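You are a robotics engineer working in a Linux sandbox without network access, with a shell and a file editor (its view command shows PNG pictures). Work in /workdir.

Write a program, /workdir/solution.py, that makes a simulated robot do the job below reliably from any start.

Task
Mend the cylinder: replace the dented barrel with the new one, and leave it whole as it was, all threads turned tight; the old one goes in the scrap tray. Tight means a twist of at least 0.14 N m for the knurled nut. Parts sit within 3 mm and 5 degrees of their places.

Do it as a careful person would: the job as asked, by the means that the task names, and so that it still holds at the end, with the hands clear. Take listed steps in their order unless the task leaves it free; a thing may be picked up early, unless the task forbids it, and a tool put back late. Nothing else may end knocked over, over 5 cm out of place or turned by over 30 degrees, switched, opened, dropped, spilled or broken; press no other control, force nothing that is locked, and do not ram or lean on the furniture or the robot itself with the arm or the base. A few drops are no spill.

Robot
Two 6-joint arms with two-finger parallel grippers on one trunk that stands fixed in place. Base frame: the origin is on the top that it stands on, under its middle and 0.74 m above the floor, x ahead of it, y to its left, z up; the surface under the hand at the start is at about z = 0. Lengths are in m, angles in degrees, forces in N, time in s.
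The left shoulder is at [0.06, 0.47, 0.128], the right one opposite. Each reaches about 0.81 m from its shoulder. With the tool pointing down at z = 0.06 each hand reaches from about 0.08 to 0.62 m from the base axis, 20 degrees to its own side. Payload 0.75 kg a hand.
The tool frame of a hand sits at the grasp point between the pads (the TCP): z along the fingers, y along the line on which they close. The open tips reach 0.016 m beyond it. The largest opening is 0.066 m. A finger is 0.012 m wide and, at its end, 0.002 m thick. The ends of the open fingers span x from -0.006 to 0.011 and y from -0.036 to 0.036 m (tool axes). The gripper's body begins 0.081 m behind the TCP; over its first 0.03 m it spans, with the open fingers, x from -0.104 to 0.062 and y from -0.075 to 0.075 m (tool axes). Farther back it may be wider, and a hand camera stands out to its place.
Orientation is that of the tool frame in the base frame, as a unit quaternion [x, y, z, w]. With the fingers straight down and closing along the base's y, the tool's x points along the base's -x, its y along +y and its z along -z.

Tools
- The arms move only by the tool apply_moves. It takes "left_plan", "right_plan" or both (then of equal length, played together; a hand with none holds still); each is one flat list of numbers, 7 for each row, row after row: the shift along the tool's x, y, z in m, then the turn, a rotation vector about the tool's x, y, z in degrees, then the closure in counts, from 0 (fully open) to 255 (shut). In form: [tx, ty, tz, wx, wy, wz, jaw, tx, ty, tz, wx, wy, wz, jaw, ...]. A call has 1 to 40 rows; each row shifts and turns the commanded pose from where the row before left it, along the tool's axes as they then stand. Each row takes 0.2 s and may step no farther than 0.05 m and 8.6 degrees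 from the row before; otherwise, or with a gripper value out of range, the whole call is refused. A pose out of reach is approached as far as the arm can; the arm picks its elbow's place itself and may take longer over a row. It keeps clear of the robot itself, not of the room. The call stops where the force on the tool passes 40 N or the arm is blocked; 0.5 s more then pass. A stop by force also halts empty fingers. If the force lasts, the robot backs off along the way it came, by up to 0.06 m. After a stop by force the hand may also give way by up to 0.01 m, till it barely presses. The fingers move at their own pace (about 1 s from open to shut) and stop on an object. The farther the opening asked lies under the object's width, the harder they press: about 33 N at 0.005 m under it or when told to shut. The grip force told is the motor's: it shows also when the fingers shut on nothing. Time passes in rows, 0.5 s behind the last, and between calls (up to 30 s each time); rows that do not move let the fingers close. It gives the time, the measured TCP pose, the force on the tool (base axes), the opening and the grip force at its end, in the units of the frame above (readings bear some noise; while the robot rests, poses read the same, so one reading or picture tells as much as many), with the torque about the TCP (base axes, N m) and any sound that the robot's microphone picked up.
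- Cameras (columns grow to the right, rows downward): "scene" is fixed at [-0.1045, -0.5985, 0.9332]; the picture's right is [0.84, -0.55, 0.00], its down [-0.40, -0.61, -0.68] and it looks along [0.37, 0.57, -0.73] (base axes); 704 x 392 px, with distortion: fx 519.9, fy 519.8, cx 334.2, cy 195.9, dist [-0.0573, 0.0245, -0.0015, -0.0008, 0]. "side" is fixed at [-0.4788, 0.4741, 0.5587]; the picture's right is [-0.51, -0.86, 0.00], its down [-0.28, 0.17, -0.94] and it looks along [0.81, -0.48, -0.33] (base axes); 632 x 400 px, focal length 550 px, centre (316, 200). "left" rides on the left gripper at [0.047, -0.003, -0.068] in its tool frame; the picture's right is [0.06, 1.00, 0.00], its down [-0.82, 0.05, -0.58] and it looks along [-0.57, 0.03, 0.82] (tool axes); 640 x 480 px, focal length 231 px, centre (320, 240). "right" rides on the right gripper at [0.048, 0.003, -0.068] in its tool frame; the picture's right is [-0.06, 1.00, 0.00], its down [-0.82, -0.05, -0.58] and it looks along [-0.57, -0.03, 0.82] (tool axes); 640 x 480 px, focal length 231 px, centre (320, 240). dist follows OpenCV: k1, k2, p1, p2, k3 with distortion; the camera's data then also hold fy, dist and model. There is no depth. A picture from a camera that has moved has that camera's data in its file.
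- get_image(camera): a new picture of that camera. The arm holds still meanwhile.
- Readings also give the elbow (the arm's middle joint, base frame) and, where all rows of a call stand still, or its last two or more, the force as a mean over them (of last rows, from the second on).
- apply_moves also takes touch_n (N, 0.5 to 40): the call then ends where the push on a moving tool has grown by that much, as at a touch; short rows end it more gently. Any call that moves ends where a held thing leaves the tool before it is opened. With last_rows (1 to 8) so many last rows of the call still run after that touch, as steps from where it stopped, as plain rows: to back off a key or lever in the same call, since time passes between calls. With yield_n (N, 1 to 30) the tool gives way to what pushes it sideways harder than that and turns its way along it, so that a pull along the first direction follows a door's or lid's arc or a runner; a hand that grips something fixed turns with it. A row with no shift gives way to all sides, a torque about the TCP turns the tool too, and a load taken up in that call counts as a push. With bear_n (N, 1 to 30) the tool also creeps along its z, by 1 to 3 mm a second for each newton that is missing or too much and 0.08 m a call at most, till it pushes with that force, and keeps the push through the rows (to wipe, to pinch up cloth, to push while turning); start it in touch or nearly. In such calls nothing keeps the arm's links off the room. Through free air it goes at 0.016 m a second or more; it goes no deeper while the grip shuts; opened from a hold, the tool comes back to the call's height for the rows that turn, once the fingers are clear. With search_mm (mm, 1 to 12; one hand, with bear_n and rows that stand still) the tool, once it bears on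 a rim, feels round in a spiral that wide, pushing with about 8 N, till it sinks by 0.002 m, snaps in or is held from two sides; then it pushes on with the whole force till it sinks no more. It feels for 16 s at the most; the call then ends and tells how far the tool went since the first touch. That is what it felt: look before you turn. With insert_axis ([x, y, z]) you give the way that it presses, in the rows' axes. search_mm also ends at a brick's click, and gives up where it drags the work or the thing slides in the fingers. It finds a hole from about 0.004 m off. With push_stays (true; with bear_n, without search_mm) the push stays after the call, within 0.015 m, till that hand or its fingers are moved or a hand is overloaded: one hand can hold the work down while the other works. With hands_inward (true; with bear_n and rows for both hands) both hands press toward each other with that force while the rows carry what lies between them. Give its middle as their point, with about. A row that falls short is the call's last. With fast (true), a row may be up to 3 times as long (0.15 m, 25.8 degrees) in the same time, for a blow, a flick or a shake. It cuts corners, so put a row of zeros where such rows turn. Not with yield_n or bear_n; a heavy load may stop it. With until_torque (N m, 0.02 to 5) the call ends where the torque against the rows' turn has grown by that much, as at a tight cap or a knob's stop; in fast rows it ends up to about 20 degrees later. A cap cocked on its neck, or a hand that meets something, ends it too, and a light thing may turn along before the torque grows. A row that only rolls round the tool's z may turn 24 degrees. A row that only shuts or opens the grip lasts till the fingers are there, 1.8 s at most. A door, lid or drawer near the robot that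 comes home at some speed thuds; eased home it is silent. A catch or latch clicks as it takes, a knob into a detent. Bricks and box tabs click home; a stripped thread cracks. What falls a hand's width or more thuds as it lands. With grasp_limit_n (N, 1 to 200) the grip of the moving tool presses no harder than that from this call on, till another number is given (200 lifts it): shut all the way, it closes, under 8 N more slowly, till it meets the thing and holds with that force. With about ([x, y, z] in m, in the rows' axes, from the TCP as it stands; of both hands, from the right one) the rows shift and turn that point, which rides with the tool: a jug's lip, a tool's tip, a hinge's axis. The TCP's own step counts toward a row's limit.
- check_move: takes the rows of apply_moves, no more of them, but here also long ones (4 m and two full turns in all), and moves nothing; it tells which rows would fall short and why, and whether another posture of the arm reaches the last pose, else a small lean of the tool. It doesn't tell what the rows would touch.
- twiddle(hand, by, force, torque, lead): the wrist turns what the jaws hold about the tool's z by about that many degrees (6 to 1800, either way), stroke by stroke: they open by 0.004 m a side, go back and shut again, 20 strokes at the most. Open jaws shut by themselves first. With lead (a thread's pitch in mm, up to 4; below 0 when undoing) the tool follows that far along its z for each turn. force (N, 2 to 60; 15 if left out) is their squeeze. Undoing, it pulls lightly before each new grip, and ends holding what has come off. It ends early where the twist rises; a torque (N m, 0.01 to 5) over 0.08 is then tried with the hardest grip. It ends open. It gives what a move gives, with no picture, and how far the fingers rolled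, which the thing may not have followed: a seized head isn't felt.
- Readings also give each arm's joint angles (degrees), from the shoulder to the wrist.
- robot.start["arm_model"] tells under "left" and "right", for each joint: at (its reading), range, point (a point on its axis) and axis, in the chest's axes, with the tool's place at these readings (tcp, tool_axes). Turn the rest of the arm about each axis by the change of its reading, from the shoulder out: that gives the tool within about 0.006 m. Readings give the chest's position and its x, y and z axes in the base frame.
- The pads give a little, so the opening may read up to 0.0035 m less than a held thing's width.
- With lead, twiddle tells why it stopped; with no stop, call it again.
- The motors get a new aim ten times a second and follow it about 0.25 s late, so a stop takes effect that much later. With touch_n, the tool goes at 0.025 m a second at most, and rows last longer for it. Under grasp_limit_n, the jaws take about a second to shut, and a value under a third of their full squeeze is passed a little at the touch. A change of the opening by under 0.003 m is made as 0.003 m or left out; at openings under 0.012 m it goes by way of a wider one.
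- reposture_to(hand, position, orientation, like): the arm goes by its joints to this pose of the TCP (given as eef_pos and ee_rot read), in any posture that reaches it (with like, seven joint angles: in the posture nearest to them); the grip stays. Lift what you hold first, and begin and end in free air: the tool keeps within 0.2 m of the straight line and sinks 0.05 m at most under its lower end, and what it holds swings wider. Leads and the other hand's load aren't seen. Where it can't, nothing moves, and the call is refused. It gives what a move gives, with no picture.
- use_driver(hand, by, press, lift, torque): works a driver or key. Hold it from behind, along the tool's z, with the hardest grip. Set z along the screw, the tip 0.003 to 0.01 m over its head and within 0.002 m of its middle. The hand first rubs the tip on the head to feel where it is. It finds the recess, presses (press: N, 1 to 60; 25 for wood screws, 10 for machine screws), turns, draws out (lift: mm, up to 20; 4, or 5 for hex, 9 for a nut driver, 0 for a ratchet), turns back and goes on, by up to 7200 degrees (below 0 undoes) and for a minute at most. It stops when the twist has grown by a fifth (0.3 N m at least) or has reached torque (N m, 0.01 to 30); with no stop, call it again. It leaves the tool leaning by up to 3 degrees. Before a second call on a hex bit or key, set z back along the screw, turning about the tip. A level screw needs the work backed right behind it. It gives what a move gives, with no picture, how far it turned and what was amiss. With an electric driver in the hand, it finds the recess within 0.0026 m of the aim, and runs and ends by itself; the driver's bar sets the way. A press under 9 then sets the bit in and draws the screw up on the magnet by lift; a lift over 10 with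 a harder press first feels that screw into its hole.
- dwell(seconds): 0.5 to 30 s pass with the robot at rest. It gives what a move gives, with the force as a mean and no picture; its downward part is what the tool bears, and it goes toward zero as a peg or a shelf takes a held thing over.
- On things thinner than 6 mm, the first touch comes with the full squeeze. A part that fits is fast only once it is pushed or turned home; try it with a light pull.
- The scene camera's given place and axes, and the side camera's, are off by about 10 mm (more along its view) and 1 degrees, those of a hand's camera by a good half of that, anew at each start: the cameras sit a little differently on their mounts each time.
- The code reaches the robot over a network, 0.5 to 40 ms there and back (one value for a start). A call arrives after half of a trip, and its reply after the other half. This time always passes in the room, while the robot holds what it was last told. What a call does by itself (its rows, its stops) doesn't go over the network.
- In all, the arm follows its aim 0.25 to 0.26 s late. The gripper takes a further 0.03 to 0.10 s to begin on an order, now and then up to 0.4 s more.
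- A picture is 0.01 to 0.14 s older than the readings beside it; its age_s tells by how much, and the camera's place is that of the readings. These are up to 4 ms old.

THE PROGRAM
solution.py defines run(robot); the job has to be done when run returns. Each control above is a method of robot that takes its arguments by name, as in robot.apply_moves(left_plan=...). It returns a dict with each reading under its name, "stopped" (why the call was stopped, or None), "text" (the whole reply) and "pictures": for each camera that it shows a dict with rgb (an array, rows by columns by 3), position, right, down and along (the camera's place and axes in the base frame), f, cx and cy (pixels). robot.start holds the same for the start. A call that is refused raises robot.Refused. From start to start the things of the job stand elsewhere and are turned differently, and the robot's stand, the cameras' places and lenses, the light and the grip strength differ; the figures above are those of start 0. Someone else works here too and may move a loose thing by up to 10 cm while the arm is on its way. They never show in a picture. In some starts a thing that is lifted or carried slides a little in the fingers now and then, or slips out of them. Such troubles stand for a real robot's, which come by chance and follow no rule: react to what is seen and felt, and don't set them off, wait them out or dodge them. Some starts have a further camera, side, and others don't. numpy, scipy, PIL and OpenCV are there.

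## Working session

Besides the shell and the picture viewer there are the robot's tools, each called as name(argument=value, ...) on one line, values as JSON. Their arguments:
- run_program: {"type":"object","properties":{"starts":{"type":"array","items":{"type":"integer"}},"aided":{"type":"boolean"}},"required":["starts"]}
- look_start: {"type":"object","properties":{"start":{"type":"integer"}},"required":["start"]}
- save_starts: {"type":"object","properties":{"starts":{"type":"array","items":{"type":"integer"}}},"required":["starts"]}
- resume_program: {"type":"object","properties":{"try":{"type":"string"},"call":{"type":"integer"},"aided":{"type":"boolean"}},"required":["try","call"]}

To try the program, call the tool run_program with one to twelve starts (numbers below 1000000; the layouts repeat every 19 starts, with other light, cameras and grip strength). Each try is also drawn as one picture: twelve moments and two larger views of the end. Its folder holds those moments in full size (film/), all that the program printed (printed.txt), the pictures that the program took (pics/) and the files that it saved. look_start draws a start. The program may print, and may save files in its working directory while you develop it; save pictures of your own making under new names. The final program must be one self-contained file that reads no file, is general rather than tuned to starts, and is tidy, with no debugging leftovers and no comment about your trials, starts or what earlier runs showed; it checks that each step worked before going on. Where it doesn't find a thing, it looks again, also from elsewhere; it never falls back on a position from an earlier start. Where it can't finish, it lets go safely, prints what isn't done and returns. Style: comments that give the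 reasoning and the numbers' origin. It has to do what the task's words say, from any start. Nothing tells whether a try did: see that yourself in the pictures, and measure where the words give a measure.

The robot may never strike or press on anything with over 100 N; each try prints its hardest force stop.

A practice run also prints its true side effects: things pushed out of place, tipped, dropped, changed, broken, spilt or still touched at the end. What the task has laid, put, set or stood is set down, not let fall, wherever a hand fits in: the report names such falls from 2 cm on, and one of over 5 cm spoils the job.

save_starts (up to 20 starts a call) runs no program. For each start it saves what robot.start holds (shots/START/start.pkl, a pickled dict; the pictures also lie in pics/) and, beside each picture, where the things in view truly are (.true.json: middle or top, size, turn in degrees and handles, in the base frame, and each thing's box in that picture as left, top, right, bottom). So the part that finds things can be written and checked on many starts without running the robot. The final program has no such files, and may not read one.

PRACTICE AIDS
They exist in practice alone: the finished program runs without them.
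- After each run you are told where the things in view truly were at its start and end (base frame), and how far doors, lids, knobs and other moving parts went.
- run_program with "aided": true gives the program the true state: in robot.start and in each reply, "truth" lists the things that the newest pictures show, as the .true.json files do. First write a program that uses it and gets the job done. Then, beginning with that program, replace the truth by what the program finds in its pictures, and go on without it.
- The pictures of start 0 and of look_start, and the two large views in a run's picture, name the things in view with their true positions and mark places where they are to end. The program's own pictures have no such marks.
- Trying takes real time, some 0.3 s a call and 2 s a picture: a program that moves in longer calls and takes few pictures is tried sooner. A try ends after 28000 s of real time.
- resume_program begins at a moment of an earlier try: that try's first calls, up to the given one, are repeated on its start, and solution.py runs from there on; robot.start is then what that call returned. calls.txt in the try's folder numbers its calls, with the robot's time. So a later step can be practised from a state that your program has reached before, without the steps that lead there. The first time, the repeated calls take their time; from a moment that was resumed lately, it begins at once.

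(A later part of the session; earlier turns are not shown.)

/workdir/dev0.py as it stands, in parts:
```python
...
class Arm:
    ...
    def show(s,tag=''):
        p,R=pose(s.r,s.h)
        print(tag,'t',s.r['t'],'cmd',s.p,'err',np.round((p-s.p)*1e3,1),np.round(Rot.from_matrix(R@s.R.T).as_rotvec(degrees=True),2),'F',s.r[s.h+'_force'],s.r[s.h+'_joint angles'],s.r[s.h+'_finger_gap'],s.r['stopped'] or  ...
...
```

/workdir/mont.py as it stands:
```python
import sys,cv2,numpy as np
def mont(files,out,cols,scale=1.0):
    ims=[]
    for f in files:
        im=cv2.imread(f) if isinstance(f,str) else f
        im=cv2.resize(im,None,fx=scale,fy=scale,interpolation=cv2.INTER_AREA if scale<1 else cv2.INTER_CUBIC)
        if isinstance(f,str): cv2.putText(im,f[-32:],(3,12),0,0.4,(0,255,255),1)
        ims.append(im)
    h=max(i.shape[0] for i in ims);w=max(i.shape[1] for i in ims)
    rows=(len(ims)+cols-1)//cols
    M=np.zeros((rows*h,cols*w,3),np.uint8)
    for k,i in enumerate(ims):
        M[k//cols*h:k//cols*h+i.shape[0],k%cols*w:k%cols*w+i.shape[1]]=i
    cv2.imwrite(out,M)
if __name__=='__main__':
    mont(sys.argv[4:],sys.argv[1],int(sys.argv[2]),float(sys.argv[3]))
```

View /workdir/v/a.png

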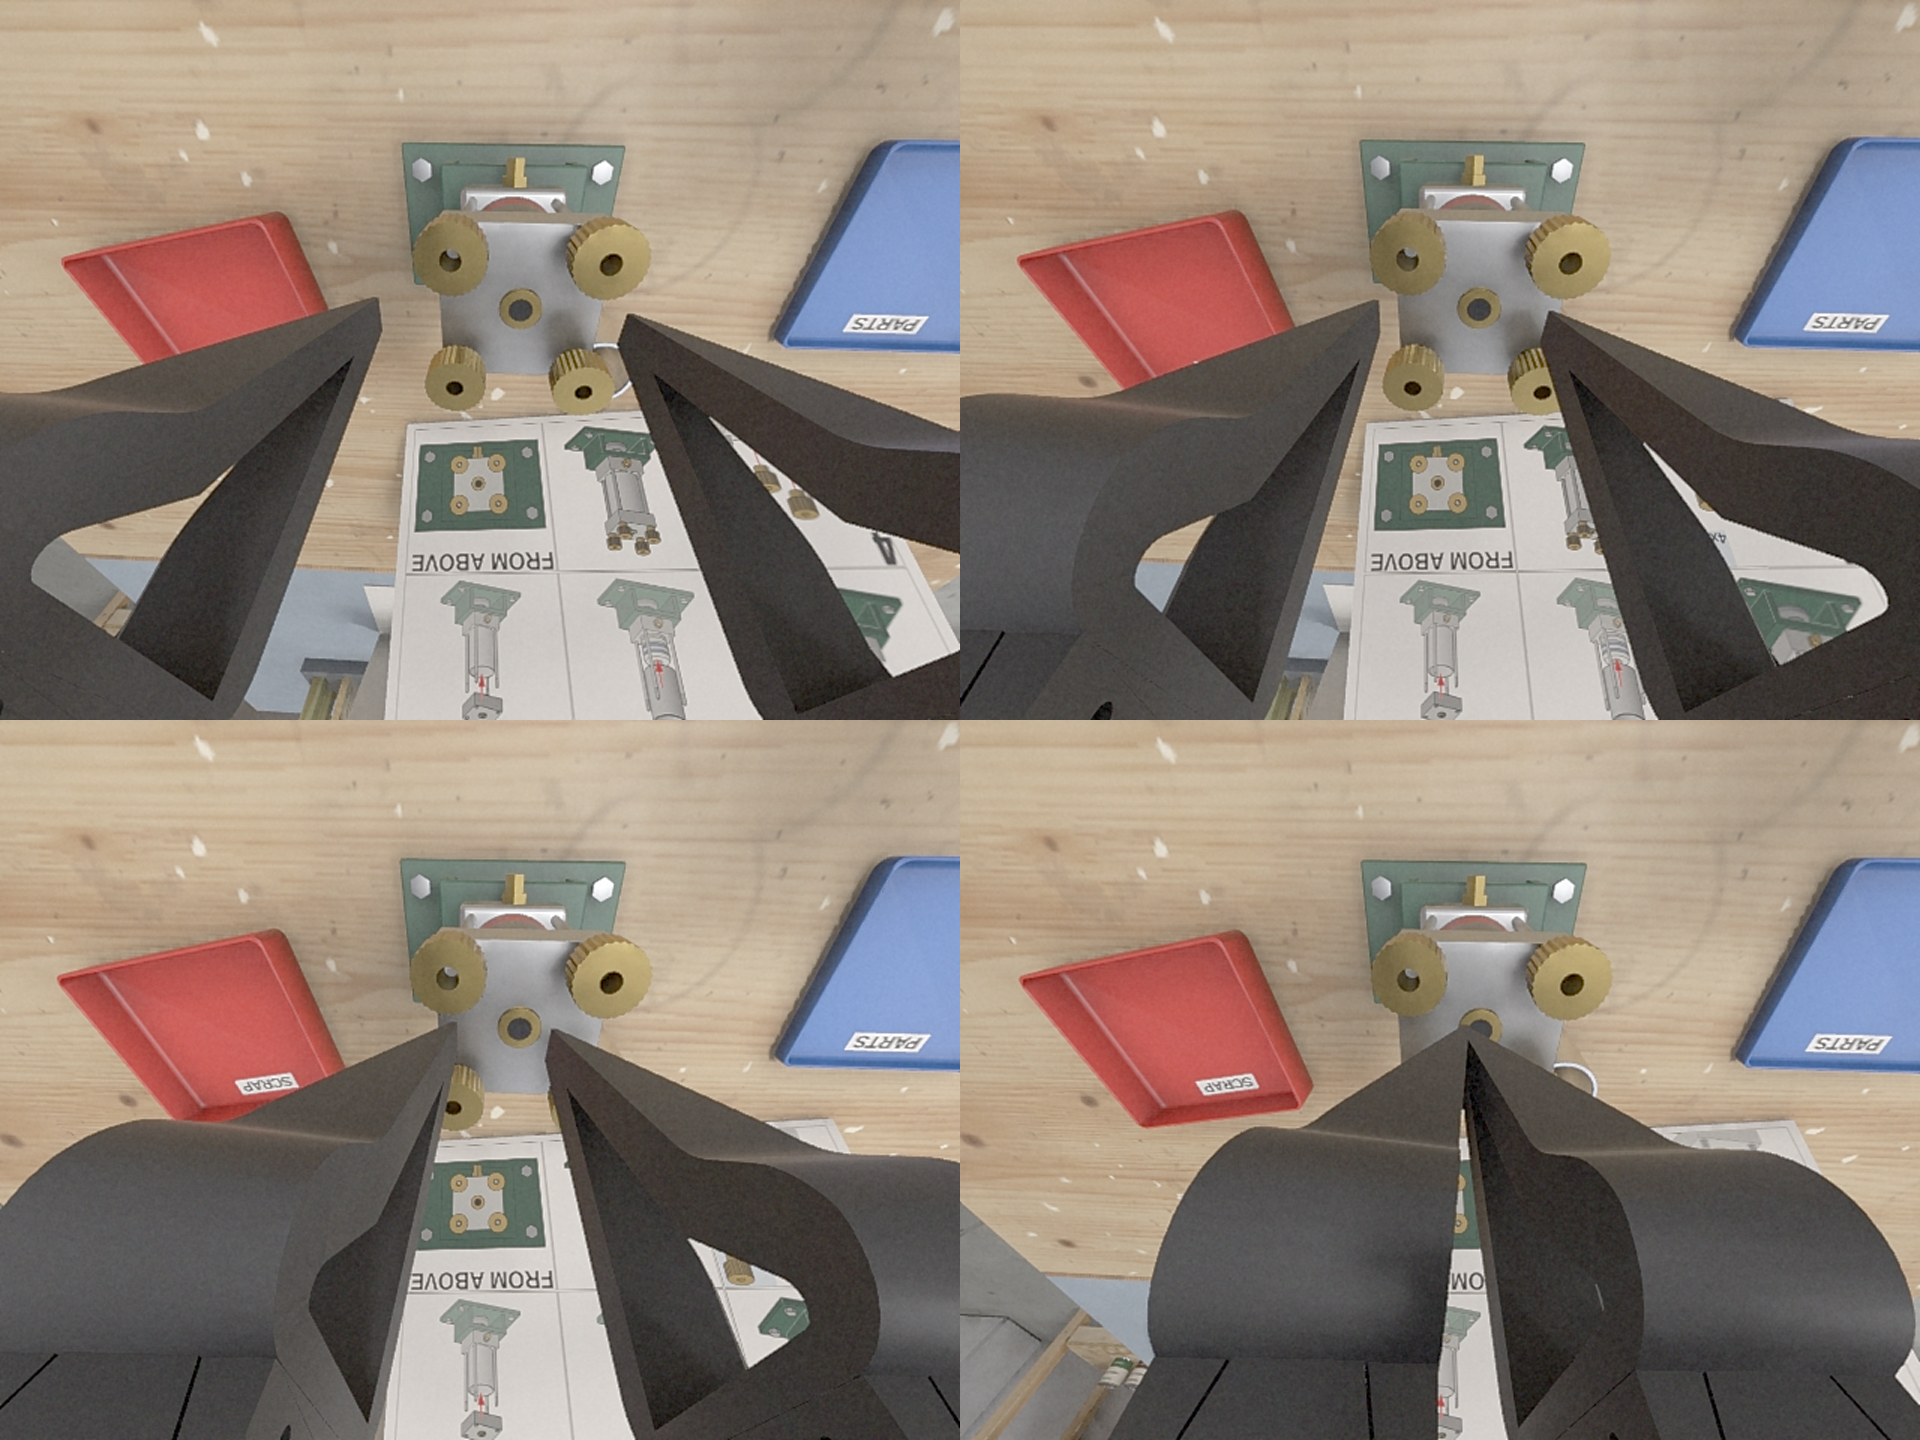

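```bash
cd /workdir; python3 - <<'E'
import pickle,cv2,numpy as np
from mont import mont
L=pickle.load(open('runs/003_start0/log.pkl','rb'))
def g(i,x0,y0,x1,y1,s): 
    a=L[i]['pic']['rgb'][y0:y1,x0:x1,::-1].astype(float)/255
    a=cv2.resize((a**0.7*255).astype(np.uint8),None,fx=s,fy=s,interpolation=cv2.INTER_CUBIC)
    for x in range((x0+19)//20*20,x1,20): cv2.putText(a,str(x),(int((x-x0+.5)*s),12),0,0.4,(255,0,0),1); cv2.line(a,(int((x-x0+.5)*s),0),(int((x-x0+.5)*s),20),(255,0,0))
    for y in range((y0+19)//20*20,y1,20): cv2.putText(a,str(y),(2,int((y-y0+.5)*s)),0,0.4,(255,0,0),1); cv2.line(a,(0,int((y-y0+.5)*s)),(30,int((y-y0+.5)*s)),(255,0,0))
    return a
mont([g(0,250,80,450,290,4),g(23,240,180,460,480,3)],'v/a.png',2,1)
E
```

```text
(no output)
```

View /workdir/v/a.png

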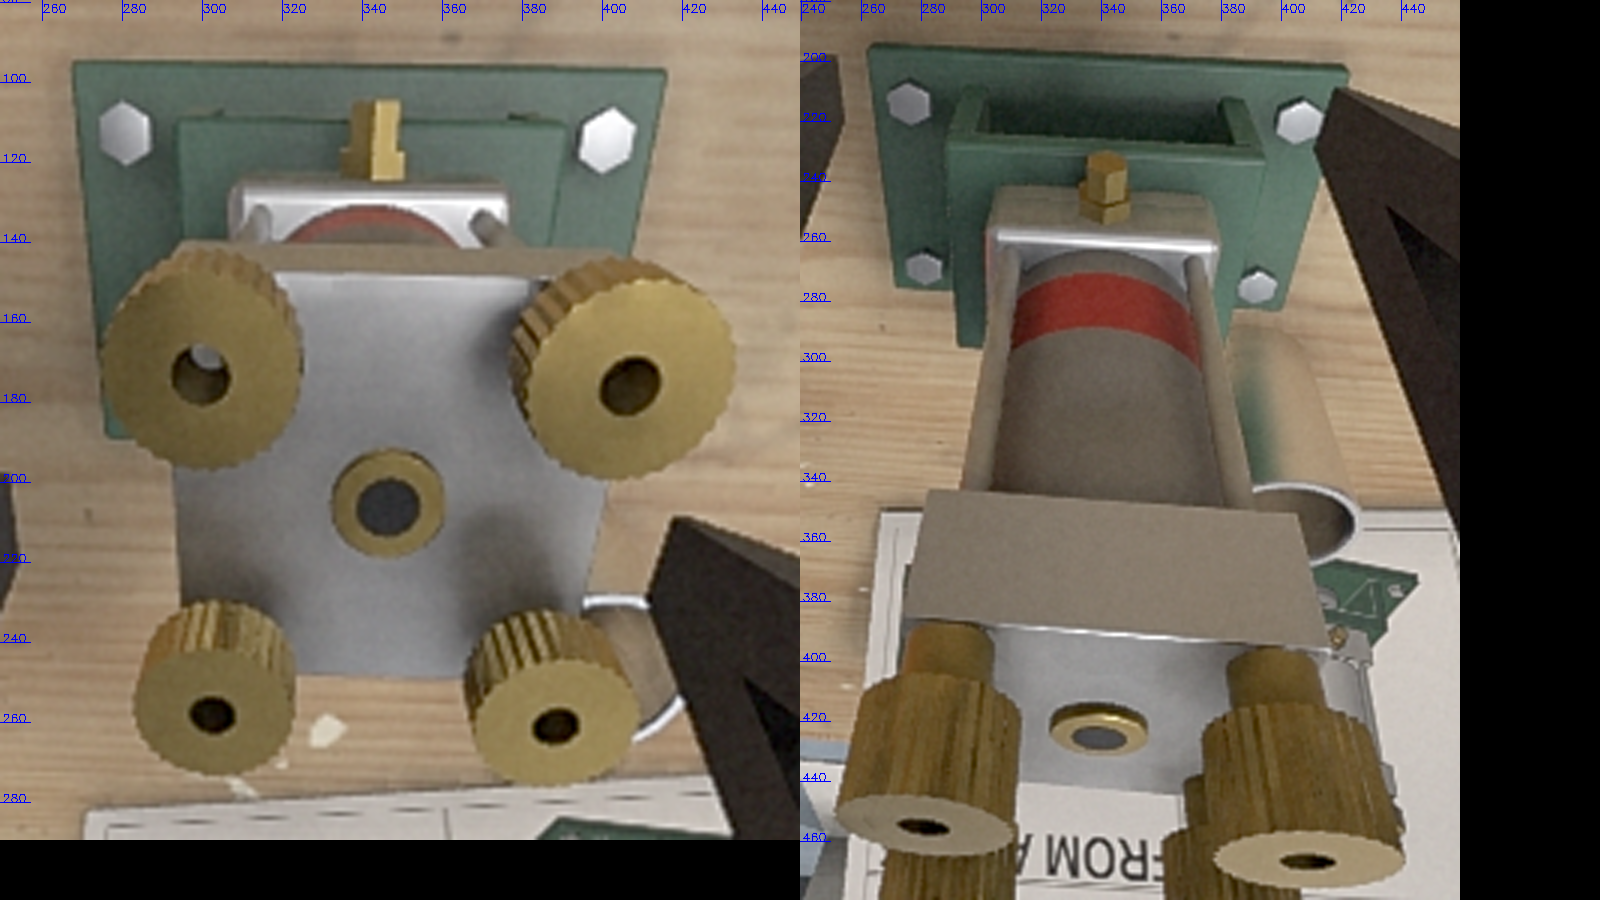

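```bash
cd /workdir; cat > boot.py <<'E'
import pickle,cv2,numpy as np
from scipy.spatial.transform import Rotation as Rot
np.set_printoptions(precision=4,suppress=True,linewidth=200)
L=pickle.load(open('runs/003_start0/log.pkl','rb'))
K=np.array([[231,0,320],[0,231,240],[0,0,1.]])
def pnp(P,U,i):
    p=L[i]['pic'];R=np.array([p['right'],p['down'],p['along']]);c=np.array(p['position'])-[.235,.075,0]
    r0=Rot.from_matrix(R).as_rotvec();t0=-R@c
    ok,r,t=cv2.solvePnP(np.array(P,float)/1e3,np.array(U,float),K,None,r0.copy(),t0.copy(),True)
    R1=Rot.from_rotvec(r.ravel()).as_matrix();c1=-R1.T@t.ravel()
    print('cam',c,c1,(Rot.from_matrix(R1.T@R)).as_rotvec(degrees=True), (cv2.projectPoints(np.array(P,float)/1e3,r,t,K,None)[0].reshape(-1,2)-U).round(1).ravel())
    return R1,c1
A=pnp([(-23,-23,180),(-23,23,180),(23,-23,180),(23,23,180),(0,0,162),(-30,-30,140),(-30,30,140)],[(300,172.7),(407,176),(302.5,258.5),(388.5,261),(346.5,206.3),(294.5,139.8),(399,142)],0)
B=pnp([(-23,-23,180),(-23,23,180),(0,0,162),(-30,-30,140),(-30,30,140),(-30,-30,160),(-30,30,160)],[(281,455.3),(409,467),(340,426),(282.5,343),(405.5,351.5),(275,386),(416,396.5)],23)
def tri(u,v):
    M=0;b=0
    for (R,c),x in ((A,u),(B,v)):
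        d=R.T@np.linalg.inv(K)@[*x,1];d/=np.linalg.norm(d);Q=np.eye(3)-np.outer(d,d);M=M+Q;b=b+Q@c
    return (np.linalg.solve(M,b)*1e3).round(1)
print('plate',tri((267.7,95),(262.5,197)),tri((416,97),(422,204)),tri((275.5,188.5),(271,275.5)))
print('bolt',tri((280.7,113),(276,214.5)),tri((401.3,114.7),(405.5,221)))
print('ped',tri((294,110),(289,229)),tri((390,110.5),(394.5,234)))
print('blk',tri((308,128),(303,258)),tri((376,128.5),(378.5,262)))
def onz(C,u,z):
    R,c=C;d=R.T@np.linalg.inv(K)@[*u,1];return ((c+d*(z/1e3-c[2])/d[2])*1e3).round(1)
print(onz(A,(267.7,95),6),onz(A,(416,97),6),onz(A,(275.5,188.5),6),onz(A,(280.7,113),10),onz(A,(401.3,114.7),10))
print(onz(B,(262.5,197),6),onz(B,(422,204),6),onz(B,(271,275.5),6),onz(B,(276,214.5),10),onz(B,(405.5,221),10),onz(B,(281,269),10),onz(B,(392,275),10))
E
python3 boot.py
```

```text
cam [-0.0463 -0.0064  0.2753] [-0.0516 -0.0139  0.2799] [-2.3064  2.4432 -2.2355] [ 0.5  0.3 -0.1 -0.6  0.1  0.1 -0.4 -0.4 -0.5  0.1 -0.8  0.2  1.2  0.5]
cam [-0.1268 -0.0034  0.2025] [-0.1358 -0.0088  0.2078] [-3.6615  2.6017 -2.52  ] [ 0.7 -0.2 -0.4 -0.4 -0.   0.2  0.5  0.1 -0.4 -0.1 -1.3  0.   1.   0.5]
plate [-51.5 -71.8   8.1] [-51.6  75.2   9.1] [ 45.2 -72.6   8.4]
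bolt [-36.1 -59.3  12.5] [-36.4  62.3  14.4]
ped [-40.4 -41.3  45.8] [-41.4  43.3  47.4]
blk [-28.6 -27.5  68.1] [-29.2  29.   69. ]
[-50.8 -69.9   6. ] [-52.   79.2   6. ] [ 46.7 -70.1   6. ] [-35.4 -57.2  10. ] [-36.4  66.5  10. ]
[-51.  -74.8   6. ] [-50.3  73.5   6. ] [ 47.  -76.6   6. ] [-35.2 -62.4  10. ] [-34.2  61.   10. ] [ 32.9 -62.8  10. ] [33.  60.6 10. ]
```

```bash
cd /workdir; mkdir -p src; cat > src/p0_head.py <<'E'
import math

import cv2
import numpy as np
from scipy import ndimage
from scipy.spatial.transform import Rotation

MM = 0.001
UP = np.array([0.0, 0.0, 1.0])


# ---------------------------------------------------------------- poses

def rot(vec):
    return cv2.Rodrigues(np.asarray(vec, float))[0]


def rotvec(matrix):
    return Rotation.from_matrix(matrix).as_rotvec()


def pose(position=(0, 0, 0), axes=None):
    T = np.eye(4)
    T[:3, 3] = position
    if axes is not None:
        T[:3, :3] = axes
    return T


def spin(degrees):
    return pose(axes=rot(UP * math.radians(degrees)))


def shift(x=0.0, y=0.0, z=0.0):
    return pose((x, y, z))


def inv(T):
    return pose(-T[:3, :3].T @ T[:3, 3], T[:3, :3].T)


def move(T, points):
    return np.asarray(points, float) @ T[:3, :3].T + T[:3, 3]


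def twist(d):
    """Six numbers (shift, rotation vector) as a pose."""
    return pose(d[:3], rot(d[3:]))


def untwist(T):
    return np.r_[T[:3, 3], rotvec(T[:3, :3])]


def wrap(degrees, period=360.0):
    return (degrees + period / 2) % period - period / 2


def heading(T):
    return math.degrees(math.atan2(T[1, 0], T[0, 0]))


def lean(T):
    """Degrees between a pose's z axis and the vertical, either way up."""
    return math.degrees(math.acos(min(1.0, abs(T[2, 2]))))


def norm(v):
    return float(np.linalg.norm(v))
E
cat > src/p1_edges.py <<'E'
# ---------------------------------------------------------------- pictures and edge models

class Picture:
    """One camera frame as an ideal pinhole picture; `given` is the camera pose that came with it."""

    def __init__(self, data):
        self.f, self.centre = float(data["f"]), np.array([data["cx"], data["cy"]], float)
        rgb = np.ascontiguousarray(data["rgb"], dtype=np.uint8)
        if data.get("dist") is not None:
            ideal = np.array([[self.f, 0, data["cx"]], [0, self.f, data["cy"]], [0, 0, 1.0]])
            lens = ideal.copy()
            lens[1, 1] = data.get("fy", self.f)
            rgb = cv2.undistort(rgb, lens, np.array(data["dist"], float), None, ideal)
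        self.rgb = rgb
        self.height, self.width = rgb.shape[:2]
        # One exposure for all pictures, so that one contrast threshold serves in any light.
        self.image = rgb.astype(np.float32) * np.float32(150.0 / max(np.percentile(rgb[::4, ::4].mean(2), 75), 30))
        axes = np.array([data["right"], data["down"], data["along"]], float).T
        self.given = pose(data["position"], Rotation.from_matrix(axes).as_matrix())
        self.free = np.ones(rgb.shape[:2], bool)

    def project(self, points):
        return points[..., :2] / np.maximum(points[..., 2:], 1e-4) * self.f + self.centre

    def rays(self, pixels):
        xy = (np.asarray(pixels, float) - self.centre) / self.f
        return np.concatenate([xy, np.ones(xy.shape[:-1] + (1,))], -1)

    def on_level(self, camera, pixels, z):
        """Where the rays through these pixels meet the height z."""
        way = self.rays(pixels) @ camera[:3, :3].T
        return camera[:3, 3] + way * (z - camera[2, 3]) / np.minimum(way[..., 2:], -1e-3)

    def shows(self, pixels, margin=3):
        x, y = pixels[..., 0], pixels[..., 1]
        inside = (x > margin) & (y > margin) & (x < self.width - 1 - margin) & (y < self.height - 1 - margin)
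        return inside & self.free[np.clip(y, 0, self.height - 1).astype(int), np.clip(x, 0, self.width - 1).astype(int)]

    def colours(self, pixels):
        flat = np.asarray(pixels, np.float32).reshape(-1, 2)
        count = len(flat)
        flat = np.resize(flat, (count // 1024 + 1, 1024, 2))
        found = cv2.remap(self.image, flat, None, cv2.INTER_LINEAR, borderMode=cv2.BORDER_REPLICATE)
        return found.reshape(-1, 3)[:count].reshape(np.shape(pixels)[:-1] + (3,))

    def contrast(self, pixels, normals, reach):
        """Colour change per pixel along each normal, in half-pixel steps, averaged along the edge."""
        steps = np.arange(-reach - 1, reach + 1.01, 0.5)
        along = np.stack([-normals[:, 1], normals[:, 0]], 1)
        line = pixels[:, None] + steps[None, :, None] * normals[:, None]
        profile = sum(self.colours(line + side * along[:, None]) for side in (-1.0, 0.0, 1.0)) / 3
        return steps[1:-1], np.linalg.norm(profile[:, 2:] - profile[:, :-2], axis=2) / math.sqrt(3)

    def edges_near(self, pixels, normals, reach):
        """Offsets along each normal of the contrast peaks, and how sure each is (0 where there is none)."""
        steps, g = self.contrast(pixels, normals, reach)
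        before, at, after = g[:, :-2], g[:, 1:-1], g[:, 2:]
        peak = (at >= before) & (at > after) & (at > 0.35 * ndimage.maximum_filter1d(g, 9, axis=1)[:, 1:-1])
        offsets = steps[1:-1] + 0.25 * (before - after) / np.minimum(before - 2 * at + after, -1e-6) * peak
        return offsets, peak * at ** 2 / (at ** 2 + 10.0 ** 2) * (at > 4)


class Shape:
    """A rigid thing as the edges that show in a picture and the solids that hide other edges (mm in, m out)."""

    def __init__(self):
        self.points, self.ways = np.zeros((0, 3)), np.zeros((0, 3))
        self.sides, self.boxes, self.drums = [], [], []

    def _add(self, points, ways):
        self.points, self.ways = np.r_[self.points, points * MM], np.r_[self.ways, ways]
        return self

    def line(self, a, b, count):
        a, b = np.array(a, float), np.array(b, float)
        return self._add(a + np.outer((np.arange(count) + 1) / (count + 1), b - a), np.tile((b - a) / norm(b - a), (count, 1)))

    def outline(self, hx, hy, z, count):
        corners = [(hx, hy, z), (-hx, hy, z), (-hx, -hy, z), (hx, -hy, z)]
        for k in range(4):
            self.line(corners[k - 1], corners[k], count)
        return self

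    def circle(self, x, y, z, r, count):
        t = (np.arange(count) + 0.5) * 2 * math.pi / count
        return self._add(np.c_[x + r * np.cos(t), y + r * np.sin(t), np.full(count, z)], np.c_[-np.sin(t), np.cos(t), 0 * t])

    def box(self, hx, hy, z0, z1):
        self.boxes.append((np.array([-hx, -hy, z0]) * MM, np.array([hx, hy, z1]) * MM))
        return self

    def drum(self, x, y, r, z0, z1, count=0):
        """An upright cylinder, with `count` points on each of its two outlines."""
        self.drums.append(np.array([x, y, r, z0, z1]) * MM)
        if count:
            self.sides.append((np.array([x, y]) * MM, r * MM, (z0 + (z1 - z0) * (np.arange(count) + 1) / (count + 1)) * MM))
        return self

    def edges(self, eye):
        points, ways = [self.points], [self.ways]
        for middle, r, heights in self.sides:
            towards = eye[:2] - middle
            grazing = math.acos(min(1.0, r / max(norm(towards), 1e-6)))
            for angle in math.atan2(towards[1], towards[0]) + np.array([-grazing, grazing]):
                points.append(np.c_[np.tile(middle + r * np.array([math.cos(angle), math.sin(angle)]), (len(heights), 1)), heights])
                ways.append(np.tile(UP, (len(heights), 1)))
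        return np.concatenate(points), np.concatenate(ways)

    def hides(self, eye, points):
        """Which sight lines pass through a solid; solids are shrunk a little so that their own edges show."""
        way = points - eye
        way = np.where(np.abs(way) < 1e-9, 1e-9, way)
        hidden = np.zeros(len(points), bool)
        skin = 0.15 * MM
        for low, high in self.boxes:
            a, b = (low + skin - eye) / way, (high - skin - eye) / way
            hidden |= np.maximum(np.minimum(a, b).max(1), 0) < np.minimum(np.maximum(a, b).min(1), 1)
        flat = (way[:, :2] ** 2).sum(1)
        for x, y, r, z0, z1 in self.drums:
            off = eye[:2] - (x, y)
            middle = -(way[:, :2] @ off) / flat
            half = np.sqrt(np.maximum(middle ** 2 - (off @ off - (r - skin) ** 2) / flat, 0))
            a, b = (z0 + skin - eye[2]) / way[:, 2], (z1 - skin - eye[2]) / way[:, 2]
            enter = np.maximum(np.maximum(middle - half, np.minimum(a, b)), 0)
            hidden |= enter < np.minimum(np.minimum(middle + half, np.maximum(a, b)), 1)
        return hidden


def visible_edges(pic, camera, things, hiding=()):
    """Edge points and directions of (shape, pose) pairs that the camera can see, in the frame of the poses."""
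    points, ways = [], []
    for shape, T in things:
        p, w = shape.edges(move(inv(T), camera[:3, 3]))
        points.append(move(T, p))
        ways.append(w @ T[:3, :3].T)
    points, ways = np.concatenate(points), np.concatenate(ways)
    local = move(inv(camera), points)
    seen = (local[:, 2] > 0.01) & pic.shows(pic.project(local))
    for shape, T in list(things) + list(hiding):
        back = inv(T)
        seen &= ~shape.hides(move(back, camera[:3, 3]), move(back, points))
    return points[seen], ways[seen]


def in_picture(pic, camera, points, ways):
    """Pixels and edge normals."""
    local = move(inv(camera), points)
    pixels = pic.project(local)
    along = pic.project(local + 1e-4 * ways @ camera[:3, :3]) - pixels
    along /= np.maximum(np.linalg.norm(along, axis=1, keepdims=True), 1e-9)
    return pixels, np.c_[along[:, 1], -along[:, 0]]


def edge_terms(pic, camera, points, ways, blur):
    """For a least-squares fit: each point's miss in pixels, its weight, and the miss's slope by the point's place.

    Every contrast peak near a point votes, the nearer the more; a point with no peak within `blur` drops out.
    """
    pixels, normals = in_picture(pic, camera, points, ways)
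    offsets, sure = pic.edges_near(pixels, normals, math.ceil(2.5 * blur + 0.5))
    votes = sure * np.exp(-0.5 * (offsets / blur) ** 2)
    total = votes.sum(1)
    miss = (votes * offsets).sum(1) / np.maximum(total, 1e-9)
    local = move(inv(camera), points)
    slope = np.c_[normals, -(normals * local[:, :2]).sum(1) / local[:, 2]] * pic.f / local[:, 2:]
    return miss, total / (total + 0.25), slope @ camera[:3, :3].T


def support(pic, camera, things, hiding=()):
    """The share of the visible edge points that have an edge within a pixel, and their number."""
    points, ways = visible_edges(pic, camera, things, hiding)
    if not len(points):
        return 0.0, 0
    offsets, sure = pic.edges_near(*in_picture(pic, camera, points, ways), 2)
    return float(np.minimum(1.5 * (sure * np.exp(-0.5 * (offsets / 0.7) ** 2)).max(1), 1).mean()), len(points)


def fit_pose(edges_at, pic, camera, pivot, spread, blurs):
    """Slide a set of edges onto the picture. Returns the motion that does it and that motion's covariance.

    `edges_at(motion)` gives the visible edges after a motion; `spread` is the prior (6 x 6) on the motion,
    as a shift and turn in the axes of the pose `pivot`.
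    """
    prior, d = np.linalg.inv(spread), np.zeros(6)
    info, axes = prior, pivot[:3, :3]
    for blur in blurs:
        points, ways = edges_at(pivot @ twist(d) @ inv(pivot))
        if len(points) < 6:
            break
        miss, weight, slope = edge_terms(pic, camera, points, ways, blur)
        J = np.c_[slope @ axes, np.cross(points - move(pivot, d[:3]), slope) @ axes]
        # Neighbouring points err together, so each counts as if it were good to a pixel or so.
        weight = weight / max(0.8, blur) ** 2
        info = prior + J.T @ (J * weight[:, None])
        step = np.linalg.solve(info, J.T @ (weight * miss) - prior @ d)
        d = np.r_[d[:3] + step[:3], rotvec(rot(step[3:]) @ rot(d[3:]))]
    return pivot @ twist(d) @ inv(pivot), np.linalg.inv(info)


def spread_of(mm, degrees):
    return np.diag(np.r_[np.broadcast_to(mm, 3) * MM, np.radians(np.broadcast_to(degrees, 3))] ** 2)


def best_shift(pic, camera, points, ways, reach):
    """The whole-picture shift in pixels that puts most edge points on edges, as a turn of the things about the camera."""
    pixels, normals = in_picture(pic, camera, points, ways)
    steps, g = pic.contrast(pixels, normals, math.ceil(1.5 * reach))
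    g = ndimage.maximum_filter1d(g ** 2 / (g ** 2 + 15.0 ** 2), 3, axis=1)
    grid = np.stack(np.meshgrid(*[np.arange(-reach, reach + 0.1, 1.0)] * 2), -1).reshape(-1, 2)
    index = np.rint((grid @ normals.T - steps[0]) * 2).astype(int)
    best = grid[g[np.arange(len(points)), index].mean(1).argmax()]
    a, b = pic.rays([pixels.mean(0), pixels.mean(0) + best])
    return camera @ pose(axes=rot(np.cross(a, b) / norm(a) / norm(b))) @ inv(camera)
E
cat > build.py <<'E'
import glob
src='\n\n'.join(open(f).read().rstrip('\n')+'\n' for f in sorted(glob.glob('/workdir/src/p*.py')))
open('/workdir/core.py','w').write(src)
E
python3 build.py
cat > dv.py <<'E'
from core import *
import pickle
np.set_printoptions(precision=4,suppress=True,linewidth=200)
def draw(pic,camera,edges,s=3,crop=None,col=(0,255,0),im=None,gamma=0.75):
    if im is None:
        im=cv2.resize(((pic.rgb[:,:,::-1]/255.)**gamma*255).astype(np.uint8),None,fx=s,fy=s,interpolation=cv2.INTER_CUBIC)
    if len(edges[0]):
        px,n=in_picture(pic,camera,*edges)
        for p in px: cv2.circle(im,(int((p[0]+.5)*s),int((p[1]+.5)*s)),1,col,-1)
    if crop: return im[crop[1]*s:crop[3]*s,crop[0]*s:crop[2]*s]
    return im
E
cat > ba.py <<'E'
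from dv import *
from mont import mont
from scipy.optimize import least_squares
P0=dict(px=50,py=75,pz=8,bx=36,by=61,bz=13,br=6.2,dx=41,dy=43,dz=46,kx=30,rr=2.5,nr=10.8,hr=3,sr=6,nz=166,pr=8,qr=4.5,cr=26.5,b0=80,b1=98,cx=30)
def model(p):
    s=Shape()
    s.outline(p['px'],p['py'],p['pz'],24).box(p['px'],p['py'],0,p['pz'])
    s.outline(p['dx'],p['dy'],p['dz'],12).box(p['dx'],p['dy'],p['pz'],p['dz'])
    s.outline(p['kx'],p['kx'],p['dz'],10).box(p['kx'],p['kx'],p['dz'],70)
    s.outline(p['cx'],p['cx'],140,14).outline(p['cx'],p['cx'],160,14).box(p['cx'],p['cx'],140,160)
    s.drum(0,0,p['cr'],70,140).circle(0,0,p['b0'],p['cr'],30).circle(0,0,p['b1'],p['cr'],30)
    s.circle(0,0,162,p['pr'],16).circle(0,0,162,p['qr'],12)
    for a in(-1,1):
        for b in(-1,1):
            s.circle(a*p['bx'],b*p['by'],p['bz'],p['br'],12)
            s.drum(a*23,b*23,p['rr'],70,140,10)
            s.circle(a*23,b*23,180,p['nr'],24).circle(a*23,b*23,180,p['hr'],10).circle(a*23,b*23,p['nz'],p['nr'],24).drum(a*23,b*23,p['nr'],p['nz'],180,3).drum(a*23,b*23,p['sr'],160,p['nz'],2)
    return s
L=pickle.load(open('runs/003_start0/log.pkl','rb'))
C=shift(.235,.075,0)
pics=[];cams=[]
for l in L[:1]+L[7:-3]:
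    pic=Picture(l['pic'])
    pic.free=~ndimage.binary_dilation(ndimage.binary_opening(pic.rgb.max(2)<48,iterations=6),iterations=3)
    pics.append(pic)
def track(pic,cam,m,reach):
    th=lambda M:visible_edges(pic,cam,[(m,M@C)])
    M0=best_shift(pic,cam,*th(np.eye(4)),reach) if reach else np.eye(4)
    M,cov=fit_pose(lambda M:th(M@M0),pic,cam,cam,spread_of(10,3),[5,4,3,3,2,2,1.5,1.5,1,1,.8,.8] if reach else [1.5,1,1,.8,.8])
    return inv(M@M0)@cam,cov
p=dict(P0);m=model(p)
corr=pose((-.005,-.007,.005),rot(np.radians([-2.5,2.5,-2.3])))
for pic in pics:
    g=pic.given; cam=pose(g[:3,3]+corr[:3,3],corr[:3,:3]@g[:3,:3])
    cam,cov=track(pic,cam,m,14);cams.append(cam)
keys=list(p)
for it in range(8):
    H=np.eye(len(keys))*0.05;bb=np.zeros(len(keys));m=model(p)
    ms=[model({**p,k:p[k]+.1}) for k in keys]
    for i,pic in enumerate(pics):
        cams[i],cov=track(pic,cams[i],m,0);cam=cams[i];eye=move(inv(C),cam[:3,3])
        P,W=m.edges(eye);loc=move(inv(cam)@C,P);v=(loc[:,2]>.01)&pic.shows(pic.project(loc))&~m.hides(eye,P)
        miss,w,sl=edge_terms(pic,cam,move(C,P[v]),W[v],[2,2,1.5,1.5,1,1,.8,.8][it])
        Jp=np.stack([((x.edges(eye)[0]-P)[v]*sl).sum(1)/.1 for x in ms],1)
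        Jc=np.c_[sl,np.cross(P[v],sl)]
        A=Jc.T@(Jc*w[:,None]);B=Jc.T@(Jp*w[:,None])
        H+=Jp.T@(Jp*w[:,None])-B.T@np.linalg.solve(A,B);bb+=Jp.T@(w*miss)-B.T@np.linalg.solve(A,Jc.T@(w*miss))
    d=np.linalg.solve(H,bb)
    for k,x in zip(keys,d):p[k]+=x
print({k:round(float(v),2) for k,v in p.items()})
for pic,cam,l in zip(pics,cams,L[:1]+L[7:-3]):
    _,cov=track(pic,cam,m,0)
    print(np.round(support(pic,cam,[(m,C)]),2),((cam-pic.given)[:3,3]*1e3).round(1),np.degrees(rotvec(cam[:3,:3]@pic.given[:3,:3].T)).round(2),(np.sqrt(np.diag(cov))*[1e3,1e3,1e3,57,57,57]).round(2),l['r']['left_joint angles'])
pickle.dump((cams,p),open('ba.pkl','wb'))
mont([draw(pics[i],cams[i],visible_edges(pics[i],cams[i],[(m,C)]),3,c) for i,c in((0,(230,60,450,300)),(17,(240,180,460,480)),(20,(240,130,460,480)))],'v/a.png',3)
E
time python3 ba.py
```

```text
{'px': 49.81, 'py': 74.78, 'pz': 6.88, 'bx': 34.02, 'by': 60.91, 'bz': 12.76, 'br': 6.53, 'dx': 39.63, 'dy': 43.01, 'dz': 45.31, 'kx': 27.3, 'rr': 2.65, 'nr': 10.83, 'hr': 3.15, 'sr': 6.42, 'nz': 168.1, 'pr': 7.89, 'qr': 4.39, 'cr': 27.04, 'b0': 80.78, 'b1': 98.43, 'cx': 29.87}
[  0.89 400.  ] [-6.7 -4.4  3.9] [-3.79  1.7  -2.67] [0.13 0.11 0.13 0.04 0.06 0.06] [66.1, 15.8, 0.0, 73.3, 0.0, 92.5, 66.1]
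[  0.89 401.  ] [-6.6 -4.4  3.2] [-3.81  1.68 -2.7 ] [0.13 0.1  0.13 0.04 0.06 0.06] [66.2, 15.5, 0.0, 73.8, -0.2, 92.1, 66.1]
[  0.88 381.  ] [-8.3 -3.   1.8] [-3.71  1.73 -2.71] [0.12 0.1  0.14 0.04 0.05 0.06] [66.2, 15.5, 0.0, 73.8, -0.3, 92.1, 36.8]
[  0.93 387.  ] [-8.9 -0.9  0.2] [-3.6   1.75 -2.76] [0.11 0.09 0.12 0.04 0.05 0.05] [66.2, 15.5, 0.0, 73.7, -0.4, 92.2, 6.6]
[  0.4 350. ] [-7.3 -6.2  1.4] [-2.13  2.01 -2.86] [0.18 0.13 0.22 0.04 0.09 0.07] [66.2, 15.4, 0.0, 73.6, -0.3, 92.3, -23.6]
[  0.9 342. ] [-6.8  2.2 -1.5] [-3.4   1.63 -2.71] [0.13 0.09 0.12 0.04 0.07 0.05] [66.3, 15.4, 0.0, 73.6, -0.4, 92.3, -53.4]
[  0.44 366.  ] [-5.2 -4.  -1.1] [-2.08  1.55 -2.89] [0.16 0.13 0.22 0.05 0.07 0.07] [66.3, 15.4, 0.0, 73.5, -0.3, 92.3, -83.7]
[  0.91 351.  ] [-7.   2.1 -1.5] [-3.42  1.61 -2.7 ] [0.13 0.09 0.12 0.04 0.07 0.05] [66.3, 15.4, 0.0, 73.5, -0.3, 92.3, -53.9]
[  0.41 356.  ] [-7.8 -3.5  1.7] [-2.68  1.85 -2.16] [0.18 0.13 0.23 0.04 0.09 0.07] [66.3, 15.3, 0.0, 73.4, -0.3, 92.3, -24.2]
[  0.92 389.  ] [-8.5 -1.   0.2] [-3.6   1.74 -2.75] [0.12 0.09 0.12 0.04 0.05 0.05] [66.3, 15.3, 0.0, 73.4, -0.3, 92.3, 5.9]
[  0.88 377.  ] [-8.1 -2.9  1.6] [-3.72  1.75 -2.71] [0.12 0.11 0.15 0.04 0.06 0.06] [66.3, 15.3, 0.0, 73.4, -0.3, 92.4, 36.0]
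[  0.88 401.  ] [-6.8 -4.3  3.3] [-3.8   1.7  -2.76] [0.14 0.11 0.14 0.04 0.06 0.06] [66.3, 15.3, 0.0, 73.4, -0.3, 92.4, 65.9]
[  0.89 395.  ] [-4.7 -4.6  4.5] [-3.84  1.64 -2.68] [0.14 0.11 0.15 0.04 0.06 0.06] [66.3, 15.2, 0.0, 73.4, -0.3, 92.3, 96.0]
[  0.88 344.  ] [-2.9 -4.1  4.9] [-3.87  1.54 -2.67] [0.16 0.13 0.16 0.05 0.07 0.06] [66.3, 15.2, 0.0, 73.4, -0.3, 92.3, 126.0]
[  0.9 337. ] [-1.8 -2.7  4.4] [-3.79  1.4  -2.74] [0.18 0.12 0.15 0.05 0.08 0.06] [66.2, 15.2, 0.0, 73.4, -0.3, 92.3, 156.1]
[  0.91 450.  ] [-7.4 -4.8  3.4] [-3.64  1.97 -2.57] [0.2  0.16 0.16 0.05 0.07 0.07] [72.4, 12.4, 0.0, 79.2, -0.3, 90.1, 72.3]
[  0.9 471. ] [-7.6 -5.4  4. ] [-3.49  2.28 -2.29] [0.23 0.18 0.13 0.05 0.06 0.07] [76.6, 11.2, 0.0, 86.7, -0.3, 83.8, 76.5]
[  0.89 372.  ] [-7.7 -6.4  4.1] [-3.5   2.17 -1.96] [0.22 0.17 0.09 0.06 0.06 0.08] [76.5, 11.1, 0.0, 93.9, -0.3, 74.8, 76.5]
[  0.9 474. ] [-7.5 -5.   3.6] [-3.48  2.29 -2.52] [0.27 0.22 0.18 0.06 0.07 0.08] [76.7, 10.5, 0.0, 82.2, -0.3, 89.2, 76.6]
[  0.86 496.  ] [-10.1  -2.7   0.6] [-3.61  1.95 -2.52] [0.3  0.23 0.2  0.07 0.08 0.08] [71.4, 0.0, 0.0, 94.3, -0.2, 87.0, 26.7]
[  0.86 467.  ] [-9.9 -4.4  0.7] [-3.5   1.92 -1.98] [0.2  0.14 0.09 0.05 0.06 0.06] [71.3, 1.3, 0.0, 105.9, -0.3, 72.3, 26.2]
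[  0.87 499.  ] [-10.1  -2.6   0.4] [-3.59  1.93 -2.48] [0.3  0.23 0.19 0.06 0.08 0.08] [71.2, 0.0, 0.0, 94.8, -0.3, 86.9, 26.0]
[  0.86 470.  ] [-8.8  0.4 -2.2] [-3.73  1.37 -2.56] [0.27 0.2  0.2  0.06 0.08 0.07] [61.9, 1.4, 0.0, 91.1, -0.1, 87.3, -27.9]
[  0.87 408.  ] [-9.1 -1.  -2.4] [-3.54  1.25 -2.03] [0.23 0.14 0.09 0.05 0.08 0.07] [61.0, 1.7, 0.0, 103.3, -0.1, 74.4, -28.7]
[  0.84 153.  ] [-8.9 -2.6 -1.5] [-2.89  1.1  -1.77] [0.34 0.52 0.15 0.19 0.12 0.11] [60.1, 3.4, 0.0, 111.3, 0.0, 64.7, -29.8]
[  0.85 465.  ] [-8.8  0.2 -2.4] [-3.79  1.4  -2.43] [0.27 0.21 0.18 0.06 0.08 0.07] [61.1, 1.3, 0.0, 93.5, 0.0, 86.8, -28.8]
real	0m5.900s
user	0m6.582s
sys	0m0.265s
```

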